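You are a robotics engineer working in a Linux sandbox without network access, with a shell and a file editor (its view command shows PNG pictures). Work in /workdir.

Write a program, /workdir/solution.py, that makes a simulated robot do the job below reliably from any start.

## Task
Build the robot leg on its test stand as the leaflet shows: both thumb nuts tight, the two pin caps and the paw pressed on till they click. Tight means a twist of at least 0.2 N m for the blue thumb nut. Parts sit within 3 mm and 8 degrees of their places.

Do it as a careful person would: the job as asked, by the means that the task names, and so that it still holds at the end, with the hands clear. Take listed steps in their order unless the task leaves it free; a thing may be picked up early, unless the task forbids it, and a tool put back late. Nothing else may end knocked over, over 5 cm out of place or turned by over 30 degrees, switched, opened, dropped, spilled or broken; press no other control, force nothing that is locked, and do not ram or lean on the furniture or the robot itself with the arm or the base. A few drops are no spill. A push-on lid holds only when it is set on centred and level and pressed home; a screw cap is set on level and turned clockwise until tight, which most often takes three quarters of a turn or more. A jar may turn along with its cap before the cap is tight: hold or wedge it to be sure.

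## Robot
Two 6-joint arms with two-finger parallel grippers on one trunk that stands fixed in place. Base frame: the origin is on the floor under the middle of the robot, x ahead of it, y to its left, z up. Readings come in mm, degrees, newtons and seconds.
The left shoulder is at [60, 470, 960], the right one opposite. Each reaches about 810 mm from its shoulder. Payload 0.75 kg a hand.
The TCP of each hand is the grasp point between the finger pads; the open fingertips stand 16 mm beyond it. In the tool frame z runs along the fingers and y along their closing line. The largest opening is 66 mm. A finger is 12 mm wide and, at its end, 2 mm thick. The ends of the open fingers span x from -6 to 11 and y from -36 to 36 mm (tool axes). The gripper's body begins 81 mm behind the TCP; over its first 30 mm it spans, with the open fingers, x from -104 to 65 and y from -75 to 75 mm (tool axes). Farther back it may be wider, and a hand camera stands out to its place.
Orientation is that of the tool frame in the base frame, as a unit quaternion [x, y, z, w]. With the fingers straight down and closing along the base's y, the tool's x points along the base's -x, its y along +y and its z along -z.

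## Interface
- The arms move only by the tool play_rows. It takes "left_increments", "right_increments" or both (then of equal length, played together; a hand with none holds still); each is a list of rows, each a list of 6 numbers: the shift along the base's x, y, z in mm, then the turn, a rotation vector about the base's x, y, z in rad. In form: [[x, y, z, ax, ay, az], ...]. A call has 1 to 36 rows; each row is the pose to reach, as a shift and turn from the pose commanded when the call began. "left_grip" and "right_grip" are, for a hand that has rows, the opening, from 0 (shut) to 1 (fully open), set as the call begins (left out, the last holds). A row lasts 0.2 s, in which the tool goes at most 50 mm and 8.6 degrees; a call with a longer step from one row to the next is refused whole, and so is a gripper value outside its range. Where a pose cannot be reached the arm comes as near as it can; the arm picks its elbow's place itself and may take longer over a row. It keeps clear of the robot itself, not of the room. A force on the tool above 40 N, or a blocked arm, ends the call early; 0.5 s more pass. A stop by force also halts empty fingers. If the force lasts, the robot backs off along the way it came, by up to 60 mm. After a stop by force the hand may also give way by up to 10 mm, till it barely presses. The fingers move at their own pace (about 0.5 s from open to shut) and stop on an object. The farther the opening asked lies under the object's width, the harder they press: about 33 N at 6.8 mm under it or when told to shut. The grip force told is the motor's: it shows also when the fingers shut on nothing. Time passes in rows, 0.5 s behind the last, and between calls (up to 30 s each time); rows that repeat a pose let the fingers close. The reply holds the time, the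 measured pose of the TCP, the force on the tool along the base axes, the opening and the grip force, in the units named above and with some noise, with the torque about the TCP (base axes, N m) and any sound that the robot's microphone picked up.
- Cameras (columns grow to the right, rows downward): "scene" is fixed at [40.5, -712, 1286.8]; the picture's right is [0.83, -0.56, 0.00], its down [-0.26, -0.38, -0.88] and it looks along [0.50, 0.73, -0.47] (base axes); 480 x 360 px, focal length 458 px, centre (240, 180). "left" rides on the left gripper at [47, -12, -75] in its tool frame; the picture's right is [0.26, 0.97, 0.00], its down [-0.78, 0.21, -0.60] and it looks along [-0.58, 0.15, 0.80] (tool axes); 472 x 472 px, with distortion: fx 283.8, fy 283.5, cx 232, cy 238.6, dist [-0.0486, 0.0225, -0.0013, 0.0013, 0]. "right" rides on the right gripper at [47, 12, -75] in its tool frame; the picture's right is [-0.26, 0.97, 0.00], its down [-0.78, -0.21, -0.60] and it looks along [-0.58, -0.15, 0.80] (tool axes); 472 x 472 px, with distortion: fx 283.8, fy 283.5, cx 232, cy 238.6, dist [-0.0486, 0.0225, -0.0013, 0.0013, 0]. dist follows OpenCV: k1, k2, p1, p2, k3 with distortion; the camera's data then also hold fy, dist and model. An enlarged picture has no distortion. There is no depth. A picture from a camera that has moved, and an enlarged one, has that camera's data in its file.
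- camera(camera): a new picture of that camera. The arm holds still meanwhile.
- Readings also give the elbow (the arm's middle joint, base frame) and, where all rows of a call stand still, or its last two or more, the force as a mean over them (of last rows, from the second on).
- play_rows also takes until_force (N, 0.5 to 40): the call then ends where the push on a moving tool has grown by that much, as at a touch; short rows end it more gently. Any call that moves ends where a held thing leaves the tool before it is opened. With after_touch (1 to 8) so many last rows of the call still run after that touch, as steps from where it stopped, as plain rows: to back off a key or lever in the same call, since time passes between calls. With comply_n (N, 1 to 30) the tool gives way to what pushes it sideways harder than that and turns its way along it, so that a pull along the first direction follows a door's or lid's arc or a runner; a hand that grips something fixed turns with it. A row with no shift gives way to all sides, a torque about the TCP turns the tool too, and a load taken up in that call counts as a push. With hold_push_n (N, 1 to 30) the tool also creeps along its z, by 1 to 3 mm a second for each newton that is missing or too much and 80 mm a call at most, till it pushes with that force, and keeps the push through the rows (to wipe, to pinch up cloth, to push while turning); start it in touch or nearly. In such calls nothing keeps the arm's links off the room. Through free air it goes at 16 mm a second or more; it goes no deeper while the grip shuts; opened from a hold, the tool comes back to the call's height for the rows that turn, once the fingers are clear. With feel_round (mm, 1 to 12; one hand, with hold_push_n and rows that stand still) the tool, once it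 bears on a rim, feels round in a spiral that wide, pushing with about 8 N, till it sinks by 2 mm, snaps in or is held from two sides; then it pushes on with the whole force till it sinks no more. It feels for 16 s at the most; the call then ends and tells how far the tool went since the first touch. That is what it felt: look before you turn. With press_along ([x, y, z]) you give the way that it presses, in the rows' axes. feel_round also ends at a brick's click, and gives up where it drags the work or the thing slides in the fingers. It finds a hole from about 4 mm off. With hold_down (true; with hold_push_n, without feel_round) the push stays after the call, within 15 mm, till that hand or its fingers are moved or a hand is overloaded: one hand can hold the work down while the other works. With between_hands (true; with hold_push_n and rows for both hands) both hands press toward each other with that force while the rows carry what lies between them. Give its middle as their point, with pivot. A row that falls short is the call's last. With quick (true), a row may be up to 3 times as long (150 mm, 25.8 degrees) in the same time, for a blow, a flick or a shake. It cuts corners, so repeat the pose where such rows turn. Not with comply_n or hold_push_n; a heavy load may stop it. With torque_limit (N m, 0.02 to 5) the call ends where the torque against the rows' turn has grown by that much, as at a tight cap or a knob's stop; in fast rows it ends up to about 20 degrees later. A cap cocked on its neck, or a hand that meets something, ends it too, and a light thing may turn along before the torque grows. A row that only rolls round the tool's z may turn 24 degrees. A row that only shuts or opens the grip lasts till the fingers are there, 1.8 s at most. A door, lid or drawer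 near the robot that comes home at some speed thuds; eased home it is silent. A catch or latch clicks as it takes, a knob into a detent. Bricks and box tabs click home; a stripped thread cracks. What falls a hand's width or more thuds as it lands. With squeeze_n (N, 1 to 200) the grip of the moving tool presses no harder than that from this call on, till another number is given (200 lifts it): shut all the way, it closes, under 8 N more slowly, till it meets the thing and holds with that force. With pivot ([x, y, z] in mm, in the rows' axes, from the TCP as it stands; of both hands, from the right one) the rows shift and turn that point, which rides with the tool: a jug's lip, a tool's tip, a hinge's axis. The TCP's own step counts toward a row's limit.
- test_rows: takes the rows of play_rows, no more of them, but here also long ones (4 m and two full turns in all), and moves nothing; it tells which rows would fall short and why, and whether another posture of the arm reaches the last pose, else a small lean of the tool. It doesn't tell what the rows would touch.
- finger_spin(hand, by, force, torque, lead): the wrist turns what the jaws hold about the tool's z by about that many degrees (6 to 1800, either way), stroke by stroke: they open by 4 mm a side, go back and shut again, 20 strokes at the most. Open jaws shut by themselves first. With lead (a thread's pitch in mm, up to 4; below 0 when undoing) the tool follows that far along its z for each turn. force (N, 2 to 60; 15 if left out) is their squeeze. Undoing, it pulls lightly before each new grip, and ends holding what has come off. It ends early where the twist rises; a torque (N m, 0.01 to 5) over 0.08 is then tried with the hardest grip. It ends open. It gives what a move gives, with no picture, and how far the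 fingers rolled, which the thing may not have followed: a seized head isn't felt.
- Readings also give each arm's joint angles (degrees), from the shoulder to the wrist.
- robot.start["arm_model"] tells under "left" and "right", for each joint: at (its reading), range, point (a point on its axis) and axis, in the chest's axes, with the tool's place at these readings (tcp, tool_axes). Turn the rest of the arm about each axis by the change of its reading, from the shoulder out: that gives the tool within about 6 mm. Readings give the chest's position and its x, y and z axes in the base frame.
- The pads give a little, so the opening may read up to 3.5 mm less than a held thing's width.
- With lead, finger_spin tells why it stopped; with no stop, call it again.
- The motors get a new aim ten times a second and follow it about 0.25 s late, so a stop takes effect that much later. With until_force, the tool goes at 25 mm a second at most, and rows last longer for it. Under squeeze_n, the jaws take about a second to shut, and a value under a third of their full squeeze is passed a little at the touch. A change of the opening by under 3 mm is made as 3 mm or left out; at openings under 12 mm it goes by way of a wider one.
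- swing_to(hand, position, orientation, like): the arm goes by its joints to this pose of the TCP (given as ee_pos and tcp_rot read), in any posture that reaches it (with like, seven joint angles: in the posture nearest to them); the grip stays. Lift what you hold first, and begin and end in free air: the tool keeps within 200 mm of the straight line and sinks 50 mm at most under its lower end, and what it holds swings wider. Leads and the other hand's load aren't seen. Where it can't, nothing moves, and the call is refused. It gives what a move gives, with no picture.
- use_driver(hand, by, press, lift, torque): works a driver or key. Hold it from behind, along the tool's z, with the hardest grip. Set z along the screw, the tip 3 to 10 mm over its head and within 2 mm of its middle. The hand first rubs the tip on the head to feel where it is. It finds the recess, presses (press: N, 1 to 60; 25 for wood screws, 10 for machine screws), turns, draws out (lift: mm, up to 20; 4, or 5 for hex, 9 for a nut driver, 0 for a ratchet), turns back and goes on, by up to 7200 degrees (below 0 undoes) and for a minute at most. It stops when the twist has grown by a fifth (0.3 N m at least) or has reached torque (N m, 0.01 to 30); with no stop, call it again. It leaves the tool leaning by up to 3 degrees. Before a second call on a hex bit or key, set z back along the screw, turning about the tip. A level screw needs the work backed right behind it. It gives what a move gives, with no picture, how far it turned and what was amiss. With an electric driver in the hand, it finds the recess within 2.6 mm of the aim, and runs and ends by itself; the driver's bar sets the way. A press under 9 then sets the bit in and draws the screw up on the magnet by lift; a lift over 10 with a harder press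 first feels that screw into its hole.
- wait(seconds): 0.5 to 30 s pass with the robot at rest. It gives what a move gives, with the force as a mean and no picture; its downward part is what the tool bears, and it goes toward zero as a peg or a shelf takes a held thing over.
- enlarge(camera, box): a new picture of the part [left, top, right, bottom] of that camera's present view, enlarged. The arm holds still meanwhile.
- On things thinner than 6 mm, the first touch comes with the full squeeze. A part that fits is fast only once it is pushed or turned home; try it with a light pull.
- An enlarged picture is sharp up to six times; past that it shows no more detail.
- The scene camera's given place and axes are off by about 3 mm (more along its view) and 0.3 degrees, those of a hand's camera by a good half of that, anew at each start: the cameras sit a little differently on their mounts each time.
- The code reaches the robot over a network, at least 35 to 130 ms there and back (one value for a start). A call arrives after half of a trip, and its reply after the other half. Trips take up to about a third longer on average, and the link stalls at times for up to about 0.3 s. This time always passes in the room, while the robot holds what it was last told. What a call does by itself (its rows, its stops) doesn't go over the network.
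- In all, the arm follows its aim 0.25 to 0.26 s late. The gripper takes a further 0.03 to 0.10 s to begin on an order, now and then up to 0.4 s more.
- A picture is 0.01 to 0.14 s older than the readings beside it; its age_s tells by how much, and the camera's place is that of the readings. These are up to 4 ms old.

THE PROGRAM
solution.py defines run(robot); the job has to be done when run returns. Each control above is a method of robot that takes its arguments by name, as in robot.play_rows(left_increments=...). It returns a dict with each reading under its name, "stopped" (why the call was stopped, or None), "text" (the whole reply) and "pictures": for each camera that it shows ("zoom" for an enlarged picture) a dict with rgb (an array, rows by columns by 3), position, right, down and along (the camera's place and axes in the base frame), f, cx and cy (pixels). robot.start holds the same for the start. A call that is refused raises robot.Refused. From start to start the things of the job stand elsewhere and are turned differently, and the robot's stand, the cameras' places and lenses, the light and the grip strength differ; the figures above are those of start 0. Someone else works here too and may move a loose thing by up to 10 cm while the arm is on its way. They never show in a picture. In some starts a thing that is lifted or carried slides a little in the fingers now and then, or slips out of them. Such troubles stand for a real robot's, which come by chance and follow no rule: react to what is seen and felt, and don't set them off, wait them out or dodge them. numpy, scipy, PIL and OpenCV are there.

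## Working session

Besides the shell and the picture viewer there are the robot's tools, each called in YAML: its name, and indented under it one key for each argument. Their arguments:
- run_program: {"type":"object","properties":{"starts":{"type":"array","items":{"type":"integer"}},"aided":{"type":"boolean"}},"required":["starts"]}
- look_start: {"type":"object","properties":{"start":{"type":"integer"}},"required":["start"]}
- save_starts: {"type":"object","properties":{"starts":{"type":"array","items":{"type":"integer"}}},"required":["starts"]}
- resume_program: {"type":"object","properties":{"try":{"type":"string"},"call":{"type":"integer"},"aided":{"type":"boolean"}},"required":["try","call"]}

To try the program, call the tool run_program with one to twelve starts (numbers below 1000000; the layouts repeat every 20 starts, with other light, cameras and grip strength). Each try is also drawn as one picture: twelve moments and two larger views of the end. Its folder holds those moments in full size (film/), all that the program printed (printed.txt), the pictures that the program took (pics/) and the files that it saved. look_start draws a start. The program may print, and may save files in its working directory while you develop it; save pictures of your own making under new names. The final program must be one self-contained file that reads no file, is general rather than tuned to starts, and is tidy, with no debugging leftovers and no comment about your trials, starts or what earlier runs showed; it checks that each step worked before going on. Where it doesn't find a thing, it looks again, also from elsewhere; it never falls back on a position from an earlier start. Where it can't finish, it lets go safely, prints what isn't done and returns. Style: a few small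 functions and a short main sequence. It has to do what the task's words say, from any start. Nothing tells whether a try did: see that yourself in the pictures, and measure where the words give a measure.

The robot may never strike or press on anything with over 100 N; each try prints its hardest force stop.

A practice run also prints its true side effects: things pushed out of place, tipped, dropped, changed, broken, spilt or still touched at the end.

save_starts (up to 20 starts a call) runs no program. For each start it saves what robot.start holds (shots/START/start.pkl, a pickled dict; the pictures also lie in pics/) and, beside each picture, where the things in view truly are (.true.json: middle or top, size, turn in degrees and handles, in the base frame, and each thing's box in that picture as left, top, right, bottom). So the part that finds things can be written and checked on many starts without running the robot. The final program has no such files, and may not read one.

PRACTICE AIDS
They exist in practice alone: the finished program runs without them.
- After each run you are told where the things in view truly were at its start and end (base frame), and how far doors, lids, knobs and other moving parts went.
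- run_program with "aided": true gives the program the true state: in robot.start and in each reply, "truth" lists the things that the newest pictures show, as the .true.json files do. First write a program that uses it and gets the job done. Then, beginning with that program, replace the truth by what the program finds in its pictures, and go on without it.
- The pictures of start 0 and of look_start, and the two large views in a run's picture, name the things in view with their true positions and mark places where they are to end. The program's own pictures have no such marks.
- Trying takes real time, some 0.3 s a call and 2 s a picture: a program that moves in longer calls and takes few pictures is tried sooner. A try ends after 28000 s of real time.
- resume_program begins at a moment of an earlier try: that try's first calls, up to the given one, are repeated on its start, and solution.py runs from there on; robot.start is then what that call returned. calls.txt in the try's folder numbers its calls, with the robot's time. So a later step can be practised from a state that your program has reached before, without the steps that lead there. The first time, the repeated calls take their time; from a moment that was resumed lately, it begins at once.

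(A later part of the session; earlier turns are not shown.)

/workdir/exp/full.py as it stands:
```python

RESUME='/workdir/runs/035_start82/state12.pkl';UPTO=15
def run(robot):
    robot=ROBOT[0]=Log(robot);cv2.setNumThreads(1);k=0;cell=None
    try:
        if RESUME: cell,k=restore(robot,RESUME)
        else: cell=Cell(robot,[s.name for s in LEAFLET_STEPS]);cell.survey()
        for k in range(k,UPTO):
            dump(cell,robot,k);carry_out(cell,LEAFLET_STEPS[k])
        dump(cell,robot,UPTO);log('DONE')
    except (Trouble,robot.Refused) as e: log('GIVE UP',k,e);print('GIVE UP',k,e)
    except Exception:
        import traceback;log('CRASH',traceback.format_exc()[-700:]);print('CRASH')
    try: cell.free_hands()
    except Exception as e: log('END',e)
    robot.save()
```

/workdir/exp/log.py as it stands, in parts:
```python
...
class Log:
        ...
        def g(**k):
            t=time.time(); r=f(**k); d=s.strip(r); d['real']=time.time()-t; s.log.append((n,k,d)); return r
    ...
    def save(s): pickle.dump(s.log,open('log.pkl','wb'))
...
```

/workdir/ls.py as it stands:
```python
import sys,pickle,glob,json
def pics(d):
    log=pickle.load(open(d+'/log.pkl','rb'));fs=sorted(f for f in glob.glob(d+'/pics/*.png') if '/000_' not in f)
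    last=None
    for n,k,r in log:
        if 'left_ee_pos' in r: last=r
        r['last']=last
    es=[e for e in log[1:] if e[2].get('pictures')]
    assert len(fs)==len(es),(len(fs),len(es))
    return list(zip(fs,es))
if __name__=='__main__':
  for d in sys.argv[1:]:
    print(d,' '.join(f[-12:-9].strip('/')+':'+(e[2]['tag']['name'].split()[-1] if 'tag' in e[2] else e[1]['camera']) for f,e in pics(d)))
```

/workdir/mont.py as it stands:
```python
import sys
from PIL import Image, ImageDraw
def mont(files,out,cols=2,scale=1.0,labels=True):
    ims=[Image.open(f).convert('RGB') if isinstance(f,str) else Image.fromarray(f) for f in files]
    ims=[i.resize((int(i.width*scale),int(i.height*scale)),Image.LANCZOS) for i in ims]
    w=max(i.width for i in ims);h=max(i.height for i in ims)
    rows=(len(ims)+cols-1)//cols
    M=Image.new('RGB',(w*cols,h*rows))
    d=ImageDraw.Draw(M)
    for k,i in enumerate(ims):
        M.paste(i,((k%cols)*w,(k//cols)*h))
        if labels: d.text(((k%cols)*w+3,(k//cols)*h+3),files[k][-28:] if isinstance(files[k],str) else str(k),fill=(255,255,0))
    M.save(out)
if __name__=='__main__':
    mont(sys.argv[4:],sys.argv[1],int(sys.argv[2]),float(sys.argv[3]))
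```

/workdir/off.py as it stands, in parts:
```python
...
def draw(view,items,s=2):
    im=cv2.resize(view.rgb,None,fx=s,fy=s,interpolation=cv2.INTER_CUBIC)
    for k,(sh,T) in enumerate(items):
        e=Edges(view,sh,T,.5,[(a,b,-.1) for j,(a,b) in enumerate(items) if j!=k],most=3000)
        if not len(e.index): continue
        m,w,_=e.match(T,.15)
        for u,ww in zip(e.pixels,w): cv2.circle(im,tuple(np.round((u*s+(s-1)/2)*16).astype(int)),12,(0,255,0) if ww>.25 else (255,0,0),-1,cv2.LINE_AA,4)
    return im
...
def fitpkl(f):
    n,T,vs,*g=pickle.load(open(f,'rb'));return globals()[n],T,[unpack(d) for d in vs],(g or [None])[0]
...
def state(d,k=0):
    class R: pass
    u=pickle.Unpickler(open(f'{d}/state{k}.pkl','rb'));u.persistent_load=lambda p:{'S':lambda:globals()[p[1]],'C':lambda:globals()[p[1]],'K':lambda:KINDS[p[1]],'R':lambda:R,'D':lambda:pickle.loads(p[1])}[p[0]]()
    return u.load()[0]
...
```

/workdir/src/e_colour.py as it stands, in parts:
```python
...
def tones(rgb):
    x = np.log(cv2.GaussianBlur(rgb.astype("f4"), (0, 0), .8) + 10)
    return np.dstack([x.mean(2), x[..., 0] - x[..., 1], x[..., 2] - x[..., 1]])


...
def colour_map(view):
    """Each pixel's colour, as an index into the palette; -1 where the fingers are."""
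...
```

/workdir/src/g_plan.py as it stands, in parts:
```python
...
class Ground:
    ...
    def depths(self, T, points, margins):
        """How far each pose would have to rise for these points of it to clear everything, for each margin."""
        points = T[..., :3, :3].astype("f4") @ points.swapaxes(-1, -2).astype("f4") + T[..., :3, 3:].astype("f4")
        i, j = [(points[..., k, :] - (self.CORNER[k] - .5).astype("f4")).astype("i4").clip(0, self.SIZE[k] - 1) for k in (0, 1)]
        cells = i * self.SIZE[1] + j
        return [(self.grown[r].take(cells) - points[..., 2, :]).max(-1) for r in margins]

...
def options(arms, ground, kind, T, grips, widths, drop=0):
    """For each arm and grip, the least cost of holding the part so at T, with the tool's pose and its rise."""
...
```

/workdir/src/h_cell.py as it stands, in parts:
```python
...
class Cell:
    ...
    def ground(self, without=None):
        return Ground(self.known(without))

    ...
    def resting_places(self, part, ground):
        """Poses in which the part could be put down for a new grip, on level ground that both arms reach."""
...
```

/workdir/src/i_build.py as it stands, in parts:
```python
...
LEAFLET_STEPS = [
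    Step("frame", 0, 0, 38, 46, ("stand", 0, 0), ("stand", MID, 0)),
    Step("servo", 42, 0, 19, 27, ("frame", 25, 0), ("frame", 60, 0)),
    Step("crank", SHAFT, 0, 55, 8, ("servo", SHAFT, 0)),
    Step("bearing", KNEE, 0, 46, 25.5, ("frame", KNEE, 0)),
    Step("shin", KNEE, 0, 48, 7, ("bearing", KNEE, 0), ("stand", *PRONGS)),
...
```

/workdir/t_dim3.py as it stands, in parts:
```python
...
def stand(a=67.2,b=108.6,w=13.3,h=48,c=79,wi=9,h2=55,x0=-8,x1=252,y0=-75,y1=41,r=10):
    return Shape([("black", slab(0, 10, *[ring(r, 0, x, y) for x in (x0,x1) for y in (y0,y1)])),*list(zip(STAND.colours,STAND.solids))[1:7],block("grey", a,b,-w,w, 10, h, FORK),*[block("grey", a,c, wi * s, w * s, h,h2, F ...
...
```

resume_program:
  try: "035_start82"
  call: 855
  aided: true

```text
start 82: the program ran to its end; ended at 3425 s after 451 calls; force stops 0; side effects: none; picture: runs/036_start82/film.png
truly, at the start (base frame, mm): leg test stand middle [469.0, 106.0, 782.0], turned -42.0 degrees; dark thigh frame middle [406.0, 434.0, 776.0], turned -97.0 degrees; purple knee servo middle [375.0, -156.0, 773.0], turned 159.0 degrees; orange crank middle [478.0, -230.0, 761.0], turned -8.0 degrees; small knee bearing middle [557.0, -130.0, 754.0], turned 56.0 degrees; small knee bearing middle [470.0, -72.0, 754.0], turned -118.0 degrees; pale shin middle [594.0, 409.0, 765.0], turned -57.0 degrees; orange link rod middle [464.0, 427.0, 762.0], turned -97.0 degrees; aluminium spacer middle [351.0, -201.0, 750.0], turned -53.0 degrees; aluminium spacer middle [376.0, -238.0, 761.0], turned 100.0 degrees; white thigh cover middle [519.0, 421.0, 762.0], turned -97.0 degrees; white pin cap middle [504.0, -163.0, 756.0], turned 49.0 degrees; white pin cap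 middle [341.0, -293.0, 745.0], turned -89.0 degrees; blue thumb nut middle [660.0, -115.0, 747.0], turned -135.0 degrees; blue thumb nut middle [571.0, -258.0, 758.0], turned -85.0 degrees; black rubber paw middle [422.0, -327.0, 756.0], turned -143.0 degrees
truly, at the end (base frame, mm): leg test stand middle [468.0, 108.0, 782.0], turned -42.0 degrees; dark thigh frame middle [451.0, 147.0, 795.0], turned -42.0 degrees; purple knee servo middle [420.0, 175.0, 781.0], turned -42.0 degrees; orange crank middle [431.0, 180.0, 805.0], turned -43.0 degrees; pale shin middle [524.0, 52.0, 802.0], turned -42.0 degrees; orange link rod middle [478.0, 156.0, 806.0], turned -42.0 degrees; aluminium spacer middle [389.0, 202.0, 796.0], turned 13.0 degrees; white thigh cover middle [450.0, 146.0, 809.0], turned -42.0 degrees; white pin cap middle [435.0, 195.0, 815.0], turned -150.0 degrees; white pin cap middle [520.0, 118.0, 815.0], turned 79.0 degrees; blue thumb nut middle [389.0, 202.0, 819.0], turned -109.0 degrees; blue thumb nut middle [468.0, 131.0, 819.0], turned -160.0 degrees; black rubber paw middle [527.0, -8.0, 812.0], turned 22.0 degrees; leg frame board middle [507.0, 422.0, 753.0], turned -97.0 degrees
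Trying again: no way to grip the nut as it lay.
```

```bash
cd /workdir; grep -v "^   \|^  r[0-9]\|^  settled" runs/036_start82/out.txt | ./sq 150 | sed -n 12,60p; tail -3 runs/036_start82/printed.txt | cut -c1-200
```

```text
TROUBLE no way to grip the nut as it lay
route nut [inf 4.7] [0 1.6] [0 0 1 380 0 740]
#4 measure nut .61 248 [-.1 -.1 .6 0 -.4 .3]
 at grip right [1 -.8 1.7 -.2 -.1 -.3] tilt 40 [-3.6 0 19]
 shut 24 25.8 27.1 [.5 -.1 1.4]
#5 in hand nut .46 /.69 185 [.7 .2 .7 -.1 0 -.4] 24
 down [-.8 .6 .7 .3 .5 -.4]
#6 identify nut .61 [379.6 1.4 746.6] 0
route nut [0] [0 1.6] [0 0 1 385.7 208 812]
#7 measure nut .49 248 [.6 -0 1.2 -0 -0 .4]
 at grip left [-.3 -.5 1 0 .1 -.2] tilt 0 [3 0 12.6]
 shut 24.3 25.8 27.1 [-1.3 -.4 .8]
#8 in hand nut .48 /.61 195 [-1 .1 .1 -.1 -0 -0] 24.3
#9 in hand nut .52 /.61 194 [-0 0 .1 -0 -0 -0] 24.3
#10 measure cover .67 98 [-.1 -.2 .3 0 0 0]
 guides [-.1 -.2 .3] rise 0 tilt 0
 stand .51 254 [.1 -.2 -0]
#11 inspect nut .5 /.61 [-.1 .1 5.8] [.4 -.1 .3] TRUE [0 -1 6]
STOP stopped in row 21 (left hand): the torque grew by the amount asked; the commanded pose is now the measured one
 twist left 180 0 turned 2160 [-.01, -.05, -.27] 24.6
 stand .49 265 [.1 1 -.2]
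#12 inspect nut .46 /.61 [-.1 .1 -.3] [.2 -.1 .3] TRUE [0 0 0]
STOP stopped in row 3 (left hand): the torque grew by the amount asked; the commanded pose is now the measured one
 twist left 180 0 turned 180 [-.02, .06, -.11] 24.6
 stand .51 251 [.1 .1 0]
#13 inspect nut .46 /.61 [-.1 .2 -.4] [.4 -.1 .2] TRUE [0 0 0]
STATE 13 call 1116 t 1076 cpu 63
route nut [1.5] [0 .7] [-0 0 1 466.3 138.1 812]
#14 measure nut .55 251 [-.1 -.3 .9 .2 .2 .3]
 at grip right [-.6 -.1 .2 -.1 -.1 .4] tilt 50 [1 0 15.1]
 shut 24.6 25.8 26.9 [.4 -.1 .2]
#15 in hand nut .59 /.58 197 [-.5 .1 .3 -0 -.2 -.1] 24.6
#16 in hand nut .56 /.58 197 [-0 -0 0 0 .1 -0] 24.6
#17 measure cover .52 113 [-.9 -.3 .4 -0 -0 -.1]
 guides [-1 -.4 .4] rise 0 tilt 50
 stand .54 290 [.1 .2 -.1]
#18 inspect nut .54 /.58 [-.4 -.2 5.4] [-.1 .3 0] TRUE [0 1 6]
STOP stopped in row 5 (left hand): the torque grew by the amount asked; the commanded pose is now the measured one
 twist left 180 0 turned 2160 [.06, .09, -.22] 24.3
 stand .6 254 [0 .2 .1]
#19 inspect nut .5 /.58 [-.3 -.2 -.4] [-.2 .3 .3] TRUE [0 1 0]
STOP stopped in row 7 (left hand): the torque grew by the amount asked; the commanded pose is now the measured one
 twist left 180 0 turned 180 [.01, .12, -.18] 24.6
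 stand .62 254 [-.8 .5 0]
#20 inspect nut .5 /.58 [-.2 -.2 -.4] [-.2 .4 .1] TRUE [0 0 0]
STATE 14 call 1264 t 1442 cpu 74
route paw [.3] [.2 .2] [-0 0 1 525.8 .5 803]
#21 measure paw .46 283 [0 -.5 .4 -.1 -0 -.4]
 at grip right [-.3 -.7 -.9 -.3 -.1 .3] tilt 12 [3.9 0 12]
Trying again: no way to grip the nut as it lay.
```

```bash
cd /workdir; ./sq 150 < runs/036_start82/out.txt | sed -n 1,12p; sed -i "s#^RESUME=.*#RESUME=None;UPTO=15#" exp/full.py; ./mk full; python - <<'E'
import re
s=open('/workdir/runs/036_start82/printed.txt').read();print(len(s),s[-600:])
E
ls runs/036_start82 | grep -v "^fit"
```

```text
STATE 12 call 855 t 603 cpu 3
route nut [inf inf] [0 1.6] [0 0 1 386.3 207.9 812]
 touch right 30 [-.1 .2 3.2 0 -.1 .2]
 drawn [-27.2 -6.4 9.8 .4 -1.2 -.5] [11.1, 3.5, .2]
agreed [9 7 10]
area paw 646 [422.1 -317.1]
#1 identify paw .49 [423 -319.8 757.1] 42
area nut 419 [557.9 -251.4]
#2 identify nut .58 [557.9 -251.1 759.2] 0
area nut 229 [661.7 -105.7]
#3 identify nut .69 [659.9 -104.8 748.2] 0
TROUBLE no way to grip the nut as it lay
48 Trying again: no way to grip the nut as it lay.

calls.txt
film
film.png
log.pkl
out.txt
pics
printed.txt
solution.py
state12.pkl
state13.pkl
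state14.pkl
state15.pkl
```

run_program:
  starts: [109,112,113,105,106,116]
  aided: true

```text
start 109: the program ran to its end; ended at 6654 s after 2240 calls; force stops 0; side effects: none; picture: runs/037_start109/film.png
truly, at the start (base frame, mm): leg test stand middle [437.0, 15.0, 782.0], turned -1.0 degrees; dark thigh frame middle [350.0, 388.0, 776.0], turned -99.0 degrees; purple knee servo middle [410.0, -179.0, 773.0], turned -81.0 degrees; orange crank middle [328.0, -279.0, 761.0], turned 85.0 degrees; small knee bearing middle [470.0, -280.0, 754.0], turned 135.0 degrees; small knee bearing middle [302.0, -231.0, 743.0], turned -29.0 degrees; pale shin middle [537.0, 356.0, 765.0], turned -59.0 degrees; orange link rod middle [407.0, 379.0, 762.0], turned -99.0 degrees; aluminium spacer middle [513.0, -237.0, 761.0], turned -101.0 degrees; aluminium spacer middle [506.0, -276.0, 761.0], turned -87.0 degrees; white thigh cover middle [462.0, 370.0, 762.0], turned -99.0 degrees; white pin cap middle [408.0, -86.0, 745.0], turned -31.0 degrees; white pin cap middle [513.0, -383.0, 745.0], turned 124.0 degrees; blue thumb nut middle [538.0, -132.0, 758.0], turned 112.0 degrees; blue thumb nut middle [522.0, -334.0, 758.0], turned 32.0 degrees; black rubber paw middle [345.0, -340.0, 760.0], turned -153.0 degrees
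truly, at the end (base frame, mm): leg test stand middle [437.0, 15.0, 782.0], turned -1.0 degrees; dark thigh frame middle [398.0, 33.0, 795.0], turned -1.0 degrees; purple knee servo middle [357.0, 34.0, 781.0], turned -1.0 degrees; orange crank middle [362.0, 45.0, 805.0], turned 0.0 degrees; pale shin middle [516.0, 10.0, 802.0], turned 0.0 degrees; orange link rod middle [413.0, 58.0, 806.0], turned -1.0 degrees; aluminium spacer middle [422.0, 32.0, 796.0], turned -70.0 degrees; aluminium spacer middle [315.0, 35.0, 796.0], turned -140.0 degrees; white thigh cover middle [399.0, 33.0, 809.0], turned -1.0 degrees; white pin cap middle [470.0, 57.0, 815.0], turned -94.0 degrees; white pin cap middle [355.0, 59.0, 815.0], turned 121.0 degrees; blue thumb nut middle [422.0, 33.0, 819.0], turned 96.0 degrees; blue thumb nut middle [315.0, 35.0, 819.0], turned -58.0 degrees; black rubber paw middle [558.0, -33.0, 812.0], turned 41.0 degrees; leg frame board middle [450.0, 372.0, 753.0], turned -99.0 degrees
Trying again: the right arm stopped: stopped in row 7 (right hand): the held thing left the tool; the commanded pose is now the measured one.
Trying again: the left arm stopped: stopped in row 30 (left hand): the held thing left the tool; the commanded pose is now the measured one.
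Trying again: the servo does not come to lie right.
Trying again: the left arm stopped: stopped in row 5 (left hand): the held thing left the tool; the commanded pose is now the measured one.

start 112: the program ran to its end; ended at 2582 s after 927 calls; force stops 0; side effects: none; picture: runs/037_start112/film.png
truly, at the start (base frame, mm): leg test stand middle [457.0, 69.0, 782.0], turned -22.0 degrees; dark thigh frame middle [354.0, 358.0, 776.0], turned -93.0 degrees; purple knee servo middle [334.0, -97.0, 762.0], turned -47.0 degrees; orange crank middle [304.0, -158.0, 758.0], turned 91.0 degrees; small knee bearing middle [372.0, -266.0, 754.0], turned -57.0 degrees; small knee bearing middle [426.0, -113.0, 749.0], turned -66.0 degrees; pale shin middle [543.0, 345.0, 765.0], turned -53.0 degrees; orange link rod middle [412.0, 354.0, 762.0], turned -93.0 degrees; aluminium spacer middle [299.0, -189.0, 747.0], turned -95.0 degrees; aluminium spacer middle [353.0, -305.0, 761.0], turned -63.0 degrees; white thigh cover middle [468.0, 352.0, 762.0], turned -93.0 degrees; white pin cap middle [508.0, -180.0, 756.0], turned -19.0 degrees; white pin cap middle [350.0, -367.0, 756.0], turned -130.0 degrees; blue thumb nut middle [570.0, -205.0, 758.0], turned 137.0 degrees; blue thumb nut middle [624.0, -262.0, 747.0], turned -151.0 degrees; black rubber paw middle [443.0, -383.0, 755.0], turned -31.0 degrees
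truly, at the end (base frame, mm): leg test stand middle [457.0, 69.0, 782.0], turned -23.0 degrees; dark thigh frame middle [428.0, 99.0, 795.0], turned -22.0 degrees; purple knee servo middle [390.0, 115.0, 781.0], turned -22.0 degrees; small knee bearing middle [505.0, 68.0, 800.0], turned -95.0 degrees; pale shin middle [529.0, 35.0, 802.0], turned -22.0 degrees; orange link rod middle [450.0, 118.0, 806.0], turned 158.0 degrees; aluminium spacer middle [450.0, 90.0, 796.0], turned -34.0 degrees; aluminium spacer middle [351.0, 131.0, 796.0], turned -170.0 degrees; white thigh cover middle [428.0, 99.0, 809.0], turned -23.0 degrees; blue thumb nut middle [450.0, 90.0, 819.0], turned 148.0 degrees; blue thumb nut middle [351.0, 131.0, 819.0], turned -101.0 degrees; black rubber paw middle [551.0, -21.0, 812.0], turned 126.0 degrees; leg frame board middle [456.0, 352.0, 753.0], turned -93.0 degrees

start 113: the program ran to its end; ended at 992 s after 299 calls; force stops 0; side effects: none; picture: runs/037_start113/film.png
truly, at the start (base frame, mm): leg test stand middle [545.0, 35.0, 782.0], turned -168.0 degrees; dark thigh frame middle [448.0, 350.0, 776.0], turned -95.0 degrees; purple knee servo middle [511.0, -253.0, 773.0], turned 34.0 degrees; orange crank middle [395.0, -278.0, 756.0], turned -116.0 degrees; small knee bearing middle [590.0, -212.0, 754.0], turned 174.0 degrees; small knee bearing middle [471.0, -121.0, 754.0], turned -96.0 degrees; pale shin middle [636.0, 330.0, 765.0], turned -55.0 degrees; orange link rod middle [505.0, 344.0, 762.0], turned -95.0 degrees; aluminium spacer middle [574.0, -129.0, 761.0], turned 84.0 degrees; aluminium spacer middle [572.0, -257.0, 761.0], turned 151.0 degrees; white thigh cover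 middle [561.0, 340.0, 762.0], turned -95.0 degrees; white pin cap middle [386.0, -154.0, 745.0], turned 158.0 degrees; white pin cap middle [622.0, -384.0, 745.0], turned 96.0 degrees; blue thumb nut middle [653.0, -201.0, 758.0], turned 78.0 degrees; blue thumb nut middle [640.0, -245.0, 758.0], turned -90.0 degrees; black rubber paw middle [517.0, -366.0, 760.0], turned -101.0 degrees
truly, at the end (base frame, mm): leg test stand middle [545.0, 35.0, 782.0], turned -168.0 degrees; dark thigh frame middle [586.0, 27.0, 795.0], turned -168.0 degrees; purple knee servo middle [626.0, 36.0, 781.0], turned -168.0 degrees; orange crank middle [395.0, -278.0, 756.0], turned -116.0 degrees; small knee bearing middle [590.0, -212.0, 754.0], turned 174.0 degrees; small knee bearing middle [471.0, -121.0, 754.0], turned -96.0 degrees; pale shin middle [636.0, 330.0, 765.0], turned -55.0 degrees; orange link rod middle [505.0, 344.0, 762.0], turned -95.0 degrees; aluminium spacer middle [574.0, -129.0, 761.0], turned 83.0 degrees; aluminium spacer middle [572.0, -257.0, 761.0], turned 151.0 degrees; white thigh cover middle [561.0, 340.0, 762.0], turned -95.0 degrees; white pin cap middle [386.0, -154.0, 745.0], turned 158.0 degrees; blue thumb nut middle [653.0, -201.0, 758.0], turned 78.0 degrees; blue thumb nut middle [640.0, -245.0, 758.0], turned -90.0 degrees; black rubber paw middle [517.0, -366.0, 760.0], turned -101.0 degrees
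Trying again: no way to grip the crank as it lay.
Trying again: no way to grip the crank as it lay.
Trying again: no way to grip the crank as it lay.
Trying again: no way to grip the crank as it lay.
Trying again: no way to grip the crank as it lay.
Trying again: no way to grip the crank as it lay.
GIVE UP 2 the crank could not be fitted

start 105: the program ran to its end; ended at 3462 s after 1346 calls; force stops 0; side effects: none; picture: runs/037_start105/film.png
truly, at the start (base frame, mm): leg test stand middle [505.0, 104.0, 782.0], turned -89.0 degrees; dark thigh frame middle [406.0, 431.0, 776.0], turned -100.0 degrees; purple knee servo middle [368.0, -187.0, 773.0], turned 176.0 degrees; orange crank middle [428.0, -260.0, 761.0], turned 0.0 degrees; small knee bearing middle [351.0, -59.0, 743.0], turned 138.0 degrees; small knee bearing middle [474.0, -105.0, 754.0], turned 26.0 degrees; pale shin middle [593.0, 395.0, 765.0], turned -60.0 degrees; orange link rod middle [463.0, 420.0, 762.0], turned -100.0 degrees; aluminium spacer middle [553.0, -48.0, 747.0], turned -176.0 degrees; aluminium spacer middle [563.0, -256.0, 761.0], turned -40.0 degrees; white thigh cover middle [519.0, 411.0, 762.0], turned -100.0 degrees; white pin cap middle [523.0, -205.0, 756.0], turned 176.0 degrees; white pin cap middle [549.0, -301.0, 756.0], turned -56.0 degrees; blue thumb nut middle [673.0, -144.0, 747.0], turned 72.0 degrees; blue thumb nut middle [659.0, -259.0, 747.0], turned -19.0 degrees; black rubber paw middle [483.0, -330.0, 755.0], turned 27.0 degrees
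truly, at the end (base frame, mm): leg test stand middle [505.0, 105.0, 782.0], turned -88.0 degrees; dark thigh frame middle [520.0, 144.0, 795.0], turned -89.0 degrees; purple knee servo middle [519.0, 185.0, 781.0], turned -89.0 degrees; small knee bearing middle [522.0, 61.0, 789.0], turned -28.0 degrees; pale shin middle [502.0, 26.0, 802.0], turned -88.0 degrees; orange link rod middle [546.0, 131.0, 806.0], turned 92.0 degrees; white thigh cover middle [520.0, 144.0, 809.0], turned -89.0 degrees; white pin cap middle [544.0, 188.0, 815.0], turned 36.0 degrees; white pin cap middle [547.0, 74.0, 815.0], turned 60.0 degrees; blue thumb nut middle [518.0, 227.0, 819.0], turned 137.0 degrees; blue thumb nut middle [521.0, 120.0, 819.0], turned -115.0 degrees; black rubber paw middle [461.0, -18.0, 812.0], turned 146.0 degrees; leg frame board middle [507.0, 413.0, 753.0], turned -100.0 degrees
Trying again: the crank does not find its guides.
Trying again: the right arm stopped: stopped in row 6 (right hand): the held thing left the tool; the commanded pose is now the measured one.
Trying again: the stand is not where it was.

start 106: the program ran to its end; ended at 3276 s after 1192 calls; force stops 0; side effects: none; picture: runs/037_start106/film.png
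truly, at the start (base frame, mm): leg test stand middle [450.0, 103.0, 782.0], turned 171.0 degrees; dark thigh frame middle [353.0, 346.0, 776.0], turned -90.0 degrees; purple knee servo middle [479.0, -304.0, 773.0], turned 139.0 degrees; orange crank middle [334.0, -294.0, 761.0], turned -176.0 degrees; small knee bearing middle [349.0, -71.0, 743.0], turned 158.0 degrees; small knee bearing middle [437.0, -109.0, 743.0], turned -93.0 degrees; pale shin middle [543.0, 343.0, 765.0], turned -50.0 degrees; orange link rod middle [411.0, 345.0, 762.0], turned -90.0 degrees; aluminium spacer middle [322.0, -219.0, 761.0], turned 102.0 degrees; aluminium spacer middle [483.0, -99.0, 747.0], turned -1.0 degrees; white thigh cover middle [467.0, 346.0, 762.0], turned -90.0 degrees; white pin cap middle [450.0, -177.0, 756.0], turned -90.0 degrees; white pin cap middle [433.0, -353.0, 756.0], turned 93.0 degrees; blue thumb nut middle [547.0, -190.0, 758.0], turned 31.0 degrees; blue thumb nut middle [544.0, -356.0, 758.0], turned 104.0 degrees; black rubber paw middle [372.0, -366.0, 760.0], turned -170.0 degrees
truly, at the end (base frame, mm): leg test stand middle [446.0, 106.0, 782.0], turned 171.0 degrees; dark thigh frame middle [482.0, 83.0, 795.0], turned 170.0 degrees; purple knee servo middle [522.0, 77.0, 781.0], turned 170.0 degrees; small knee bearing middle [399.0, 97.0, 789.0], turned 75.0 degrees; small knee bearing middle [399.0, 97.0, 800.0], turned -113.0 degrees; pale shin middle [369.0, 124.0, 802.0], turned 170.0 degrees; orange link rod middle [464.0, 61.0, 806.0], turned 171.0 degrees; aluminium spacer middle [564.0, 69.0, 796.0], turned 56.0 degrees; white thigh cover middle [482.0, 83.0, 809.0], turned 170.0 degrees; white pin cap middle [406.0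, 70.0, 815.0], turned 122.0 degrees; white pin cap middle [521.0, 52.0, 815.0], turned -93.0 degrees; blue thumb nut middle [458.0, 87.0, 819.0], turned -28.0 degrees; blue thumb nut middle [564.0, 69.0, 819.0], turned -40.0 degrees; black rubber paw middle [334.0, 174.0, 812.0], turned 83.0 degrees; leg frame board middle [455.0, 345.0, 753.0], turned -90.0 degrees
Trying again: the left arm stopped: stopped in row 6 (left hand): the held thing left the tool; the commanded pose is now the measured one.
Trying again: the left arm stopped: stopped in row 21 (left hand): the held thing left the tool; the commanded pose is now the measured one.
Trying again: the left arm stopped: stopped in row 19 (left hand): the held thing left the tool; the commanded pose is now the measured one.

start 116: the program ran to its end; ended at 3069 s after 1096 calls; force stops 0; side effects: none; picture: runs/037_start116/film.png
truly, at the start (base frame, mm): leg test stand middle [460.0, 72.0, 782.0], turned -168.0 degrees; dark thigh frame middle [347.0, 349.0, 776.0], turned -88.0 degrees; purple knee servo middle [413.0, -279.0, 773.0], turned 79.0 degrees; orange crank middle [309.0, -287.0, 759.0], turned 88.0 degrees; small knee bearing middle [510.0, -178.0, 754.0], turned 106.0 degrees; small knee bearing middle [309.0, -123.0, 750.0], turned 68.0 degrees; pale shin middle [537.0, 352.0, 765.0], turned -48.0 degrees; orange link rod middle [405.0, 350.0, 762.0], turned -88.0 degrees; aluminium spacer middle [512.0, -130.0, 761.0], turned -165.0 degrees; aluminium spacer middle [390.0, -216.0, 761.0], turned 96.0 degrees; white thigh cover middle [461.0, 353.0, 762.0], turned -88.0 degrees; white pin cap middle [302.0, -66.0, 745.0], turned -20.0 degrees; white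 pin cap middle [394.0, -354.0, 756.0], turned -126.0 degrees; blue thumb nut middle [566.0, -101.0, 747.0], turned -92.0 degrees; blue thumb nut middle [568.0, -306.0, 758.0], turned -128.0 degrees; black rubber paw middle [306.0, -341.0, 756.0], turned -113.0 degrees
truly, at the end (base frame, mm): leg test stand middle [462.0, 70.0, 782.0], turned -169.0 degrees; dark thigh frame middle [503.0, 61.0, 795.0], turned -169.0 degrees; purple knee servo middle [544.0, 70.0, 781.0], turned -169.0 degrees; small knee bearing middle [421.0, 45.0, 800.0], turned -22.0 degrees; pale shin middle [383.0, 59.0, 802.0], turned -169.0 degrees; orange link rod middle [494.0, 34.0, 806.0], turned -168.0 degrees; aluminium spacer middle [585.0, 77.0, 796.0], turned 84.0 degrees; white thigh cover middle [503.0, 61.0, 809.0], turned -169.0 degrees; white pin cap middle [438.0, 23.0, 815.0], turned 69.0 degrees; white pin cap middle [551.0, 46.0, 815.0], turned 60.0 degrees; blue thumb nut middle [480.0, 57.0, 819.0], turned -133.0 degrees; blue thumb nut middle [585.0, 77.0, 819.0], turned 55.0 degrees; black rubber paw middle [333.0, 93.0, 812.0], turned 139.0 degrees; leg frame board middle [449.0, 352.0, 753.0], turned -88.0 degrees
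```

```bash
cd /workdir; grep -n "route\|identify crank" runs/037_start113/out.txt | ./sq 170 | head -6; cat > t12.py <<'E'
from off import *
c=state('runs/037_start113',2);p=[p for p in c.parts if p.name=='crank'][0];k=p.kind;g=c.ground(p);s=LEAFLET_STEPS[2]
f=lambda T,d=0:options(c.arms,g,k,T,k.grips,k.widths,d)
print(p.T,len(k.grips),g.depths(p.T,p.shape.corners,[-3]))
for a,C in enumerate(f(p.T,1.5)[0]): print('take',a,np.isfinite(C).sum(),C.min())
for a,C in enumerate(f(p.T,9)[0]): print('take9',a,np.isfinite(C).sum(),C.min(),f(p.T,9)[2][np.isfinite(C)].min(initial=99))
for a,C in enumerate(f(c.stand.T@s.place,6)[0]): print('leave',a,np.isfinite(C).sum(),C.min())
for T in c.resting_places(p,g): print(T[:3,3],np.isfinite(f(T)[0]).sum(1))
E
python t12.py; ./sh runs/037_start109 1 2 | grep -v "^   \|^  r[0-9]\|^  settled" | ./sq 140 | head -70
```

```text
13:#6 identify crank .67 [391.2 -277.7 756.3] 16
33:route frame [inf 6.4 6.4 6.4 6.4 5.1 6.4] [inf .8] [0 0 1 527.3 186.8 740]
40:route frame [3.5 6.4 6.4 6.4 6.4 5.1 6.4] [inf .8] [0 0 1 664.4 45 778]
55:route servo [inf 13 inf inf inf 11.4 12.3 12 12.6 inf inf 13.6 inf] [3.8 inf] [0 0 1 435 155 740]
62:route servo [4.2] [3.8 inf] [0 -0 1 623.4 36.3 759]
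79:route crank [inf inf inf inf inf inf inf inf inf inf inf inf inf] [1.2 inf] [-0 -0 1 614.1 34.3 795]
[[  -0.45    0.85   -0.28  382.29]
 [  -0.89   -0.46    0.   -276.63]
 [  -0.13    0.25    0.96  742.78]
 [   0.      0.      0.      1.  ]] 1592 [np.float32(-0.13519287)]
take 0 0 inf
take 1 190 0.00362014819487024Traceback (most recent call last):
  File "/workdir/t12.py", line 6, in <module>
    for a,C in enumerate(f(p.T,9)[0]): print('take9',a,np.isfinite(C).sum(),C.min(),f(p.T,9)[2][np.isfinite(C)].min(initial=99))
                                                                                    ~~~~~~~~~~~^^^^^^^^^^^^^^^^
IndexError: boolean index did not match indexed array along axis 0; size of axis is 2 but size of corresponding boolean axis is 1592
sed: can't read runs/runs/037_start109*/out.txt: No such file or directory
```

```bash
cd /workdir; sed -i '/take9/d' t12.py; cat >> t12.py <<'E'
L=f(c.stand.T@s.place,6)[0];ok=np.isfinite(L[0]);print(np.unique(k.grips[ok][:,:3,2].round(2),axis=0))
E
python t12.py | tail -22; ./sh 037_start109 1 2 | grep -v "^   \|^  r[0-9]\|^  settled" | ./sq 140 | head -70
```

```text
 [  -0.89   -0.46    0.   -276.63]
 [  -0.13    0.25    0.96  742.78]
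 [   0.      0.      0.      1.  ]] 1592 [np.float32(-0.13519287)]
take 0 0 inf
take 1 190 0.00362014819487024
leave 0 81 0.6299910979968817
leave 1 0 inf
[434.67 138.56 740.  ] [46  0]
[444.76 142.43 740.  ] [19  0]
[442.24 138.32 740.  ] [52  0]
[446.44 144.66 740.  ] [57  0]
[432.57 154.76 740.  ] [52  0]
[436.68 162.24 740.  ] [53  0]
[425.33 161.44 740.  ] [50  0]
[425.24 152.57 740.  ] [22  0]
[422.76 141.68 740.  ] [58  0]
[423.56 135.34 740.  ] [63  0]
[427.43 135.24 740.  ] [52  2]
[433.32 137.76 740.  ] [47  0]
[[-0.37  0.78 -0.5 ]
 [-0.32  0.69 -0.64]
 [-0.27  0.58 -0.77]]
STATE 1 call 224 t 1094 cpu 338
route servo [2.1] [1.8 2] [-0 0 1 356.9 37.1 759]
#26 measure servo .48 364 [1.1 -.4 1.6 .2 -0 .4]
 at grip right [-.1 -.7 .6 0 .1 0] tilt 10 [8.5 -0 20.1]
 shut 19.2 19.8 33.1 [.1 -.6 .2]
STOP stopped in row 7 (right hand): the held thing left the tool; the commanded pose is now the measured one
TROUBLE the right arm stopped: stopped in row 7 (right hand): the held thing left the tool; the commanded pose is now the measured one
#27 identify servo .45 [375.3 -180 761.7] 91
route servo [inf inf inf inf inf inf inf inf inf inf inf inf inf inf 17.2 inf inf inf 9.1 inf inf inf inf inf inf] [1.8 2] [.5 .9 0 324.1 14
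#28 measure servo .44 485 [-.2 .5 .2 -0 .1 -0]
 at grip right [-.2 0 1.3 -0 -.1 -.1] tilt 29 [16.5 -0 21.9]
 shut 38.9 39.5 32.1 [-.3 -.1 1.2]
#29 in hand servo .51 /.45 414 [0 1 -.1 .3 .1 -.2] 38.9
 down [-.7 .8 1.5 .2 .4 -.2]
#30 identify servo .4 [334.4 167 750] 90
area servo 168 [336.8 171.5]
#31 identify servo .05 [337.4 166.5 758.9] 0
area crank 276 [328.4 -277.1]
#32 identify crank .84 [329.1 -277.8 749] 180
area servo 39 [494 601.1]
#33 identify servo 0 [493.3 611.5 762.3] 179
area crank 0 [807.2 80]
area servo 6 [326.9 157.6]
#34 identify servo .12 [329.1 158.2 749.5] 102
area crank 0 [807.2 80]
area 27 [549.9 -493.4]
#35 identify crank .16 [553.2 -513.6 759.3] 57
area 26 [352.1 163.9]
#36 identify servo .11 [333.8 160.6 759.4] 48
area 21 [498 -493.4]
#37 identify servo .01 [502.6 -544.6 708] 148
area 12 [344.1 -273.6]
#38 identify crank .84 [329.2 -277.7 749.2] 180
area servo 183 [332.9 161.6]
#39 identify servo .08 [336.3 168.1 752.3] 73
area crank 318 [328.4 -277.1]
#40 identify crank .82 [328.6 -276.6 762.2] 0
area servo 5 [597.4 535.5]
#41 identify servo 0 [610.6 522.1 771.3] 150
area servo 3 [289.1 483.8]
area 54 [352.1 163.9]
#42 identify servo .09 [337.2 167.6 756.9] 119
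area 41 [314.2 163.9]
#43 identify servo .41 [334.6 167.1 750.2] 90
route servo [inf inf inf inf inf inf inf inf inf 13 6 11.7 11.8 8.4 8.4 8.4 7.1 7.1 7.3 7.2 8.4 8.4 8.4 8.4 8.4] [1.8 2] [0 0 1 335 160 740]
#44 measure servo .47 266 [-.2 -.5 -.7 -.4 .4 -.3]
 at grip left [.2 -0 .4 -0 .2 .1] tilt 41 [-9.5 -0 10.7]
 shut 38.9 39.5 33 [1.6 -.4 .3]
#45 in hand servo .49 /.41 314 [-1.6 -1.1 -2.1 -0 -.9 -.5] 38.9
 down [.4 -1 -0 -.2 -.1 0]
#46 identify servo .43 [311.3 152 749.9] 90
route servo [inf inf inf inf inf inf inf inf inf inf inf inf inf 8.4 8.4 8.4 7.1 7.1 7.3 7.2 8.4 8.4 8.4 8.4 8.4] [1.8 2] [1 -0 0 313.1 160 
#47 measure servo .43 467 [.3 .3 .8 -.4 -.1 .4]
 at grip left [-.7 -1 -.3 0 .1 .1] tilt 0 [-6.8 0 10]
 shut 38.9 39.5 32.9 [-.9 -.6 -.2]
#48 in hand servo .47 /.43 328 [-.4 -1.1 -.2 -.4 -.3 .4] 38.9
STOP stopped in row 30 (left hand): the held thing left the tool; the commanded pose is now the measured one
TROUBLE the left arm stopped: stopped in row 30 (left hand): the held thing left the tool; the commanded pose is now the measured one
#49 identify servo .42 [330.9 162.8 750.7] 90
route servo [inf inf inf inf inf inf inf inf inf inf 5.8 inf inf 8.4 8.4 8.4 7.1 7.1 7.3 7.2 8.4 8.4 8.4 8.4 8.4] [1.8 2] [0 0 1 335 160 740
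#50 measure servo .46 338 [.3 -.3 -.5 -0 .2 -.1]
 at grip left [.8 -.5 .8 -0 .1 -.1] tilt 40 [-9.5 -0 10.7]
 shut 38.9 39.5 33.1 [.5 -1.2 1]
#51 in hand servo .43 /.42 350 [-0 -1.1 .4 .1 -.1 -.3] 38.9
 down [-1 .9 .1 .2 .3 .1]
#52 identify servo .43 [310.9 153.8 750.3] 90
route servo [inf inf inf inf inf inf inf inf inf inf inf inf inf 8.4 8.4 8.4 7.1 7.1 7.3 7.2 8.4 8.4 8.4 8.4 8.4] [1.8 2] [1 -0 0 313.1 160 
#53 measure servo .44 466 [-.2 .3 .6 -.3 -0 .3]
 at grip left [-.3 .9 .7 .1 .1 -0] tilt 0 [-6.9 -0 10]
 shut 38.9 39.5 32.4 [-.4 .9 .6]
```

```bash
cd /workdir; cat > t14.py <<'E'
from off import *
ims=[]
for n in 30,31,39,42:
    sh,T,V,_=fitpkl(f'runs/037_start109/fit{n:03d}.pkl')
    ims.append(np.vstack([cv2.resize(draw(v,[(sh,T)],1),(260,260),interpolation=cv2.INTER_AREA) for v in V]))
Image.fromarray(np.hstack(ims)).save('v/a.png')
E
python t14.py; sed -n 1,94p src/e_colour.py
```

```text
# ---------------------------------------------------------------- finding things by their colours

# brightness, red over green and blue over green (logarithms), against the green of the boards
PALETTE = dict(green=(0, 0, 0), wood=(.08, .28, -.12), black=(-.85, .15, .11), white=(.3, .17, .07),
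               grey=(-.1, .1, .14), slate=(-.54, .03, .23), blue=(-.25, -.22, .55), orange=(-.3, .7, -.52),
               purple=(-.78, .44, .5), brass=(-.2, .36, -.38))
ALIKE = dict(black=["slate", "purple"], slate=["black", "grey"], white=["grey"], grey=["white", "slate"], purple=["black"],
             brass=["orange", "wood"], orange=["brass"], blue=["slate"], steel=["slate", "black"])
COLOURS = list(PALETTE)


def tones(rgb):
    x = np.log(cv2.GaussianBlur(rgb.astype("f4"), (0, 0), .8) + 10)
    return np.dstack([x.mean(2), x[..., 0] - x[..., 1], x[..., 2] - x[..., 1]])


def board_green(views):
    """The tone of the boards in one camera's views of the table."""
    seen = np.vstack([tones(view.rgb)[:230:3, ::3].reshape(-1, 3) for view in views])
    seen = seen[seen[:, 0] > np.percentile(seen[:, 0], 35)]
    green = np.median(seen[seen[:, 1:].sum(1) < np.percentile(seen[:, 1:].sum(1), 15)], 0)
    for _ in range(3):
        green = np.median(seen[norm(seen[:, 1:] - green[1:], axis=1) < .08], 0)
    return green


def paint(view, shape, T, shrink=1):
    """The shape's coloured faces as polygons in the view, the nearest last."""
    eye, polygons = view.T[:3, 3], []
    faces = sorted(zip(shape.colours, shape.solids), key=lambda solid: apply(T, solid[1])[:, 2].max())
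    faces += [(c, points) for c, points, normal in shape.marks if T[:3, :3] @ normal @ (eye - apply(T, points[0])) > 0]
    for colour, points in faces:
        c = apply(inv(view.T) @ T, points)
        front, back = c[c[:, 2] > 20, None], c[c[:, 2] <= 20]
        if len(front):
            cuts = front + (back - front) * (20 - front[..., 2:]) / (back[:, 2:] - front[..., 2:])
            c = np.vstack([front[:, 0], cuts.reshape(-1, 3)])
            pixels = (c[:, :2] / c[:, 2:] * view.f + view.centre) / shrink
            polygons.append((colour or "steel", cv2.convexHull(pixels.round().astype("i4"))))
    return polygons


def colour_map(view):
    """Each pixel's colour, as an index into the palette; -1 where the fingers are."""
    if view.colours is None:
        tone, palette = tones(view.rgb) - view.arm.green, np.array(list(PALETTE.values()), "f4")
        ground = (norm(tone[..., None, 1:] - palette[:2, 1:], axis=3).min(2) < .05) & (tone[..., 0] > -.7)
        if ground.mean() > .05:
            tone[..., 0] -= np.median(tone[ground, 0])
        view.colours = np.argmin([np.square((tone - p) * np.float32([.25, 1, 1])).sum(2) for p in palette], 0).astype("i2")
        ahead = view.T[:3, 3] + 150 * unit(view.rays(np.mgrid[2:view.size[1]:4, 2:view.size[0]:4][::-1].transpose(1, 2, 0)))
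        shown = view.shows(ahead.reshape(-1, 3), border=0).reshape(ahead.shape[:2])
        view.colours[cv2.resize(shown.astype("u1"), tuple(view.size), interpolation=cv2.INTER_NEAREST) == 0] = -1
    return view.colours


def unexplained(view, known):
    """The view's colours, with -2 where they may belong to a known thing."""
    colours = colour_map(view).copy()
    vivid = np.isin(colours, [COLOURS.index(colour) for colour in ("orange", "blue", "white")])
    for thing in known:
        for colour, polygon in paint(view, thing.shape, thing.T):
            mask = cv2.fillConvexPoly(np.zeros(colours.shape, "u1"), polygon, 1)
            mask = cv2.polylines(mask, [polygon], True, 1, int(view.f / 55)) > 0
            if colour not in ("green", "steel"):
                mask &= (worth(colour)[colours] > 0) | ~(vivid | (colour == "black"))
            if colour != "green":
                colours[mask] = -2
    return colours


def worth(colour):
    """How much each colour of the palette, a known thing and an unseen place speak for this colour."""
    own = dict(steel=("white", "grey"), any=COLOURS[2:]).get(colour, [colour])
    return np.float32([1 if c in own else .4 if c in ALIKE.get(colour, ()) else -1 if c in ("green", "wood") else -.4
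                       for c in COLOURS] + [-.25, 0])


def match(view, layers, shape, guesses, reach, shrink=1):
    """Slides the shape over a view's colours from each guess; gives the area found in its colours, and the pose."""
    maps, results = {}, []
    for T in guesses:
        middle = apply(T, shape.middle)
        pixel, c = view.project(middle)
        scale = view.f / max(c[2], 50) / shrink
        r, rim = int(reach * scale) + 1, int(min(12, shape.radius / 4) * scale) + 1
        faces = paint(view, shape, T, shrink)
        corners = np.vstack([polygon for _, polygon in faces])[:, 0]
        low = np.maximum(corners.min(0) - rim, -r)
        size = np.maximum(np.minimum(corners.max(0) + rim + 1, view.size // shrink + r) - low, 1)
        colours = list(dict(faces))
        labels = np.zeros(size[::-1], "u1")
```

View /workdir/v/a.png

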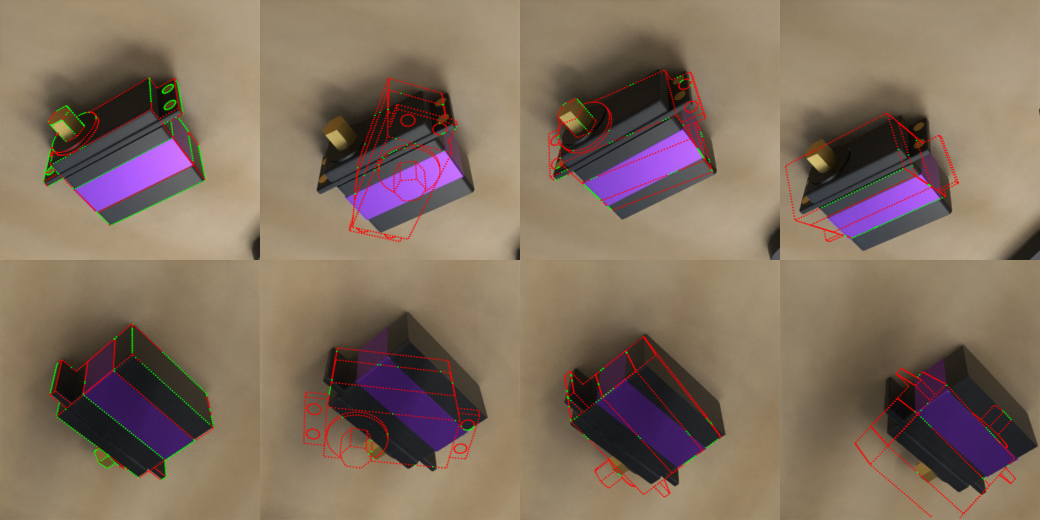

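```bash
cd /workdir; cat > t14.py <<'E'
from off import *
RGB=np.array([(0,160,0),(220,190,130),(0,0,0),(255,255,255),(150,150,150),(60,70,110),(0,80,255),(255,120,0),(160,0,200),(200,200,0),(255,0,0)],'u1')
ims=[]
for n in 31,42:
    sh,T,V,_=fitpkl(f'runs/037_start109/fit{n:03d}.pkl')
    for v in V:
        ims.append(cv2.resize(RGB[colour_map(v)],(260,260),interpolation=cv2.INTER_NEAREST))
        t=tones(v.rgb)-v.arm.green
        if n==31: print(v.rgb.shape,[t[int(y*v.size[1]/260),int(x*v.size[0]/260)] for x,y in ([(145,178),(150,195),(120,125),(30,230)] if v is V[0] else [(130,130),(160,100),(105,150),(30,230)])])
Image.fromarray(np.hstack(ims)).save('v/a.png')
E
python t14.py
```

```text
(472, 472, 3) [array([0.23, 0.76, 0.98], dtype=float32), array([0.21, 0.76, 1.  ], dtype=float32), array([-1.48,  0.27, -0.12], dtype=float32), array([ 0.06,  0.3 , -0.14], dtype=float32)]
(472, 472, 3) [array([-0.83,  0.77,  1.08], dtype=float32), array([-1.32,  0.16,  0.13], dtype=float32), array([-1.36,  0.13,  0.12], dtype=float32), array([-0.  ,  0.31, -0.13], dtype=float32)]
```

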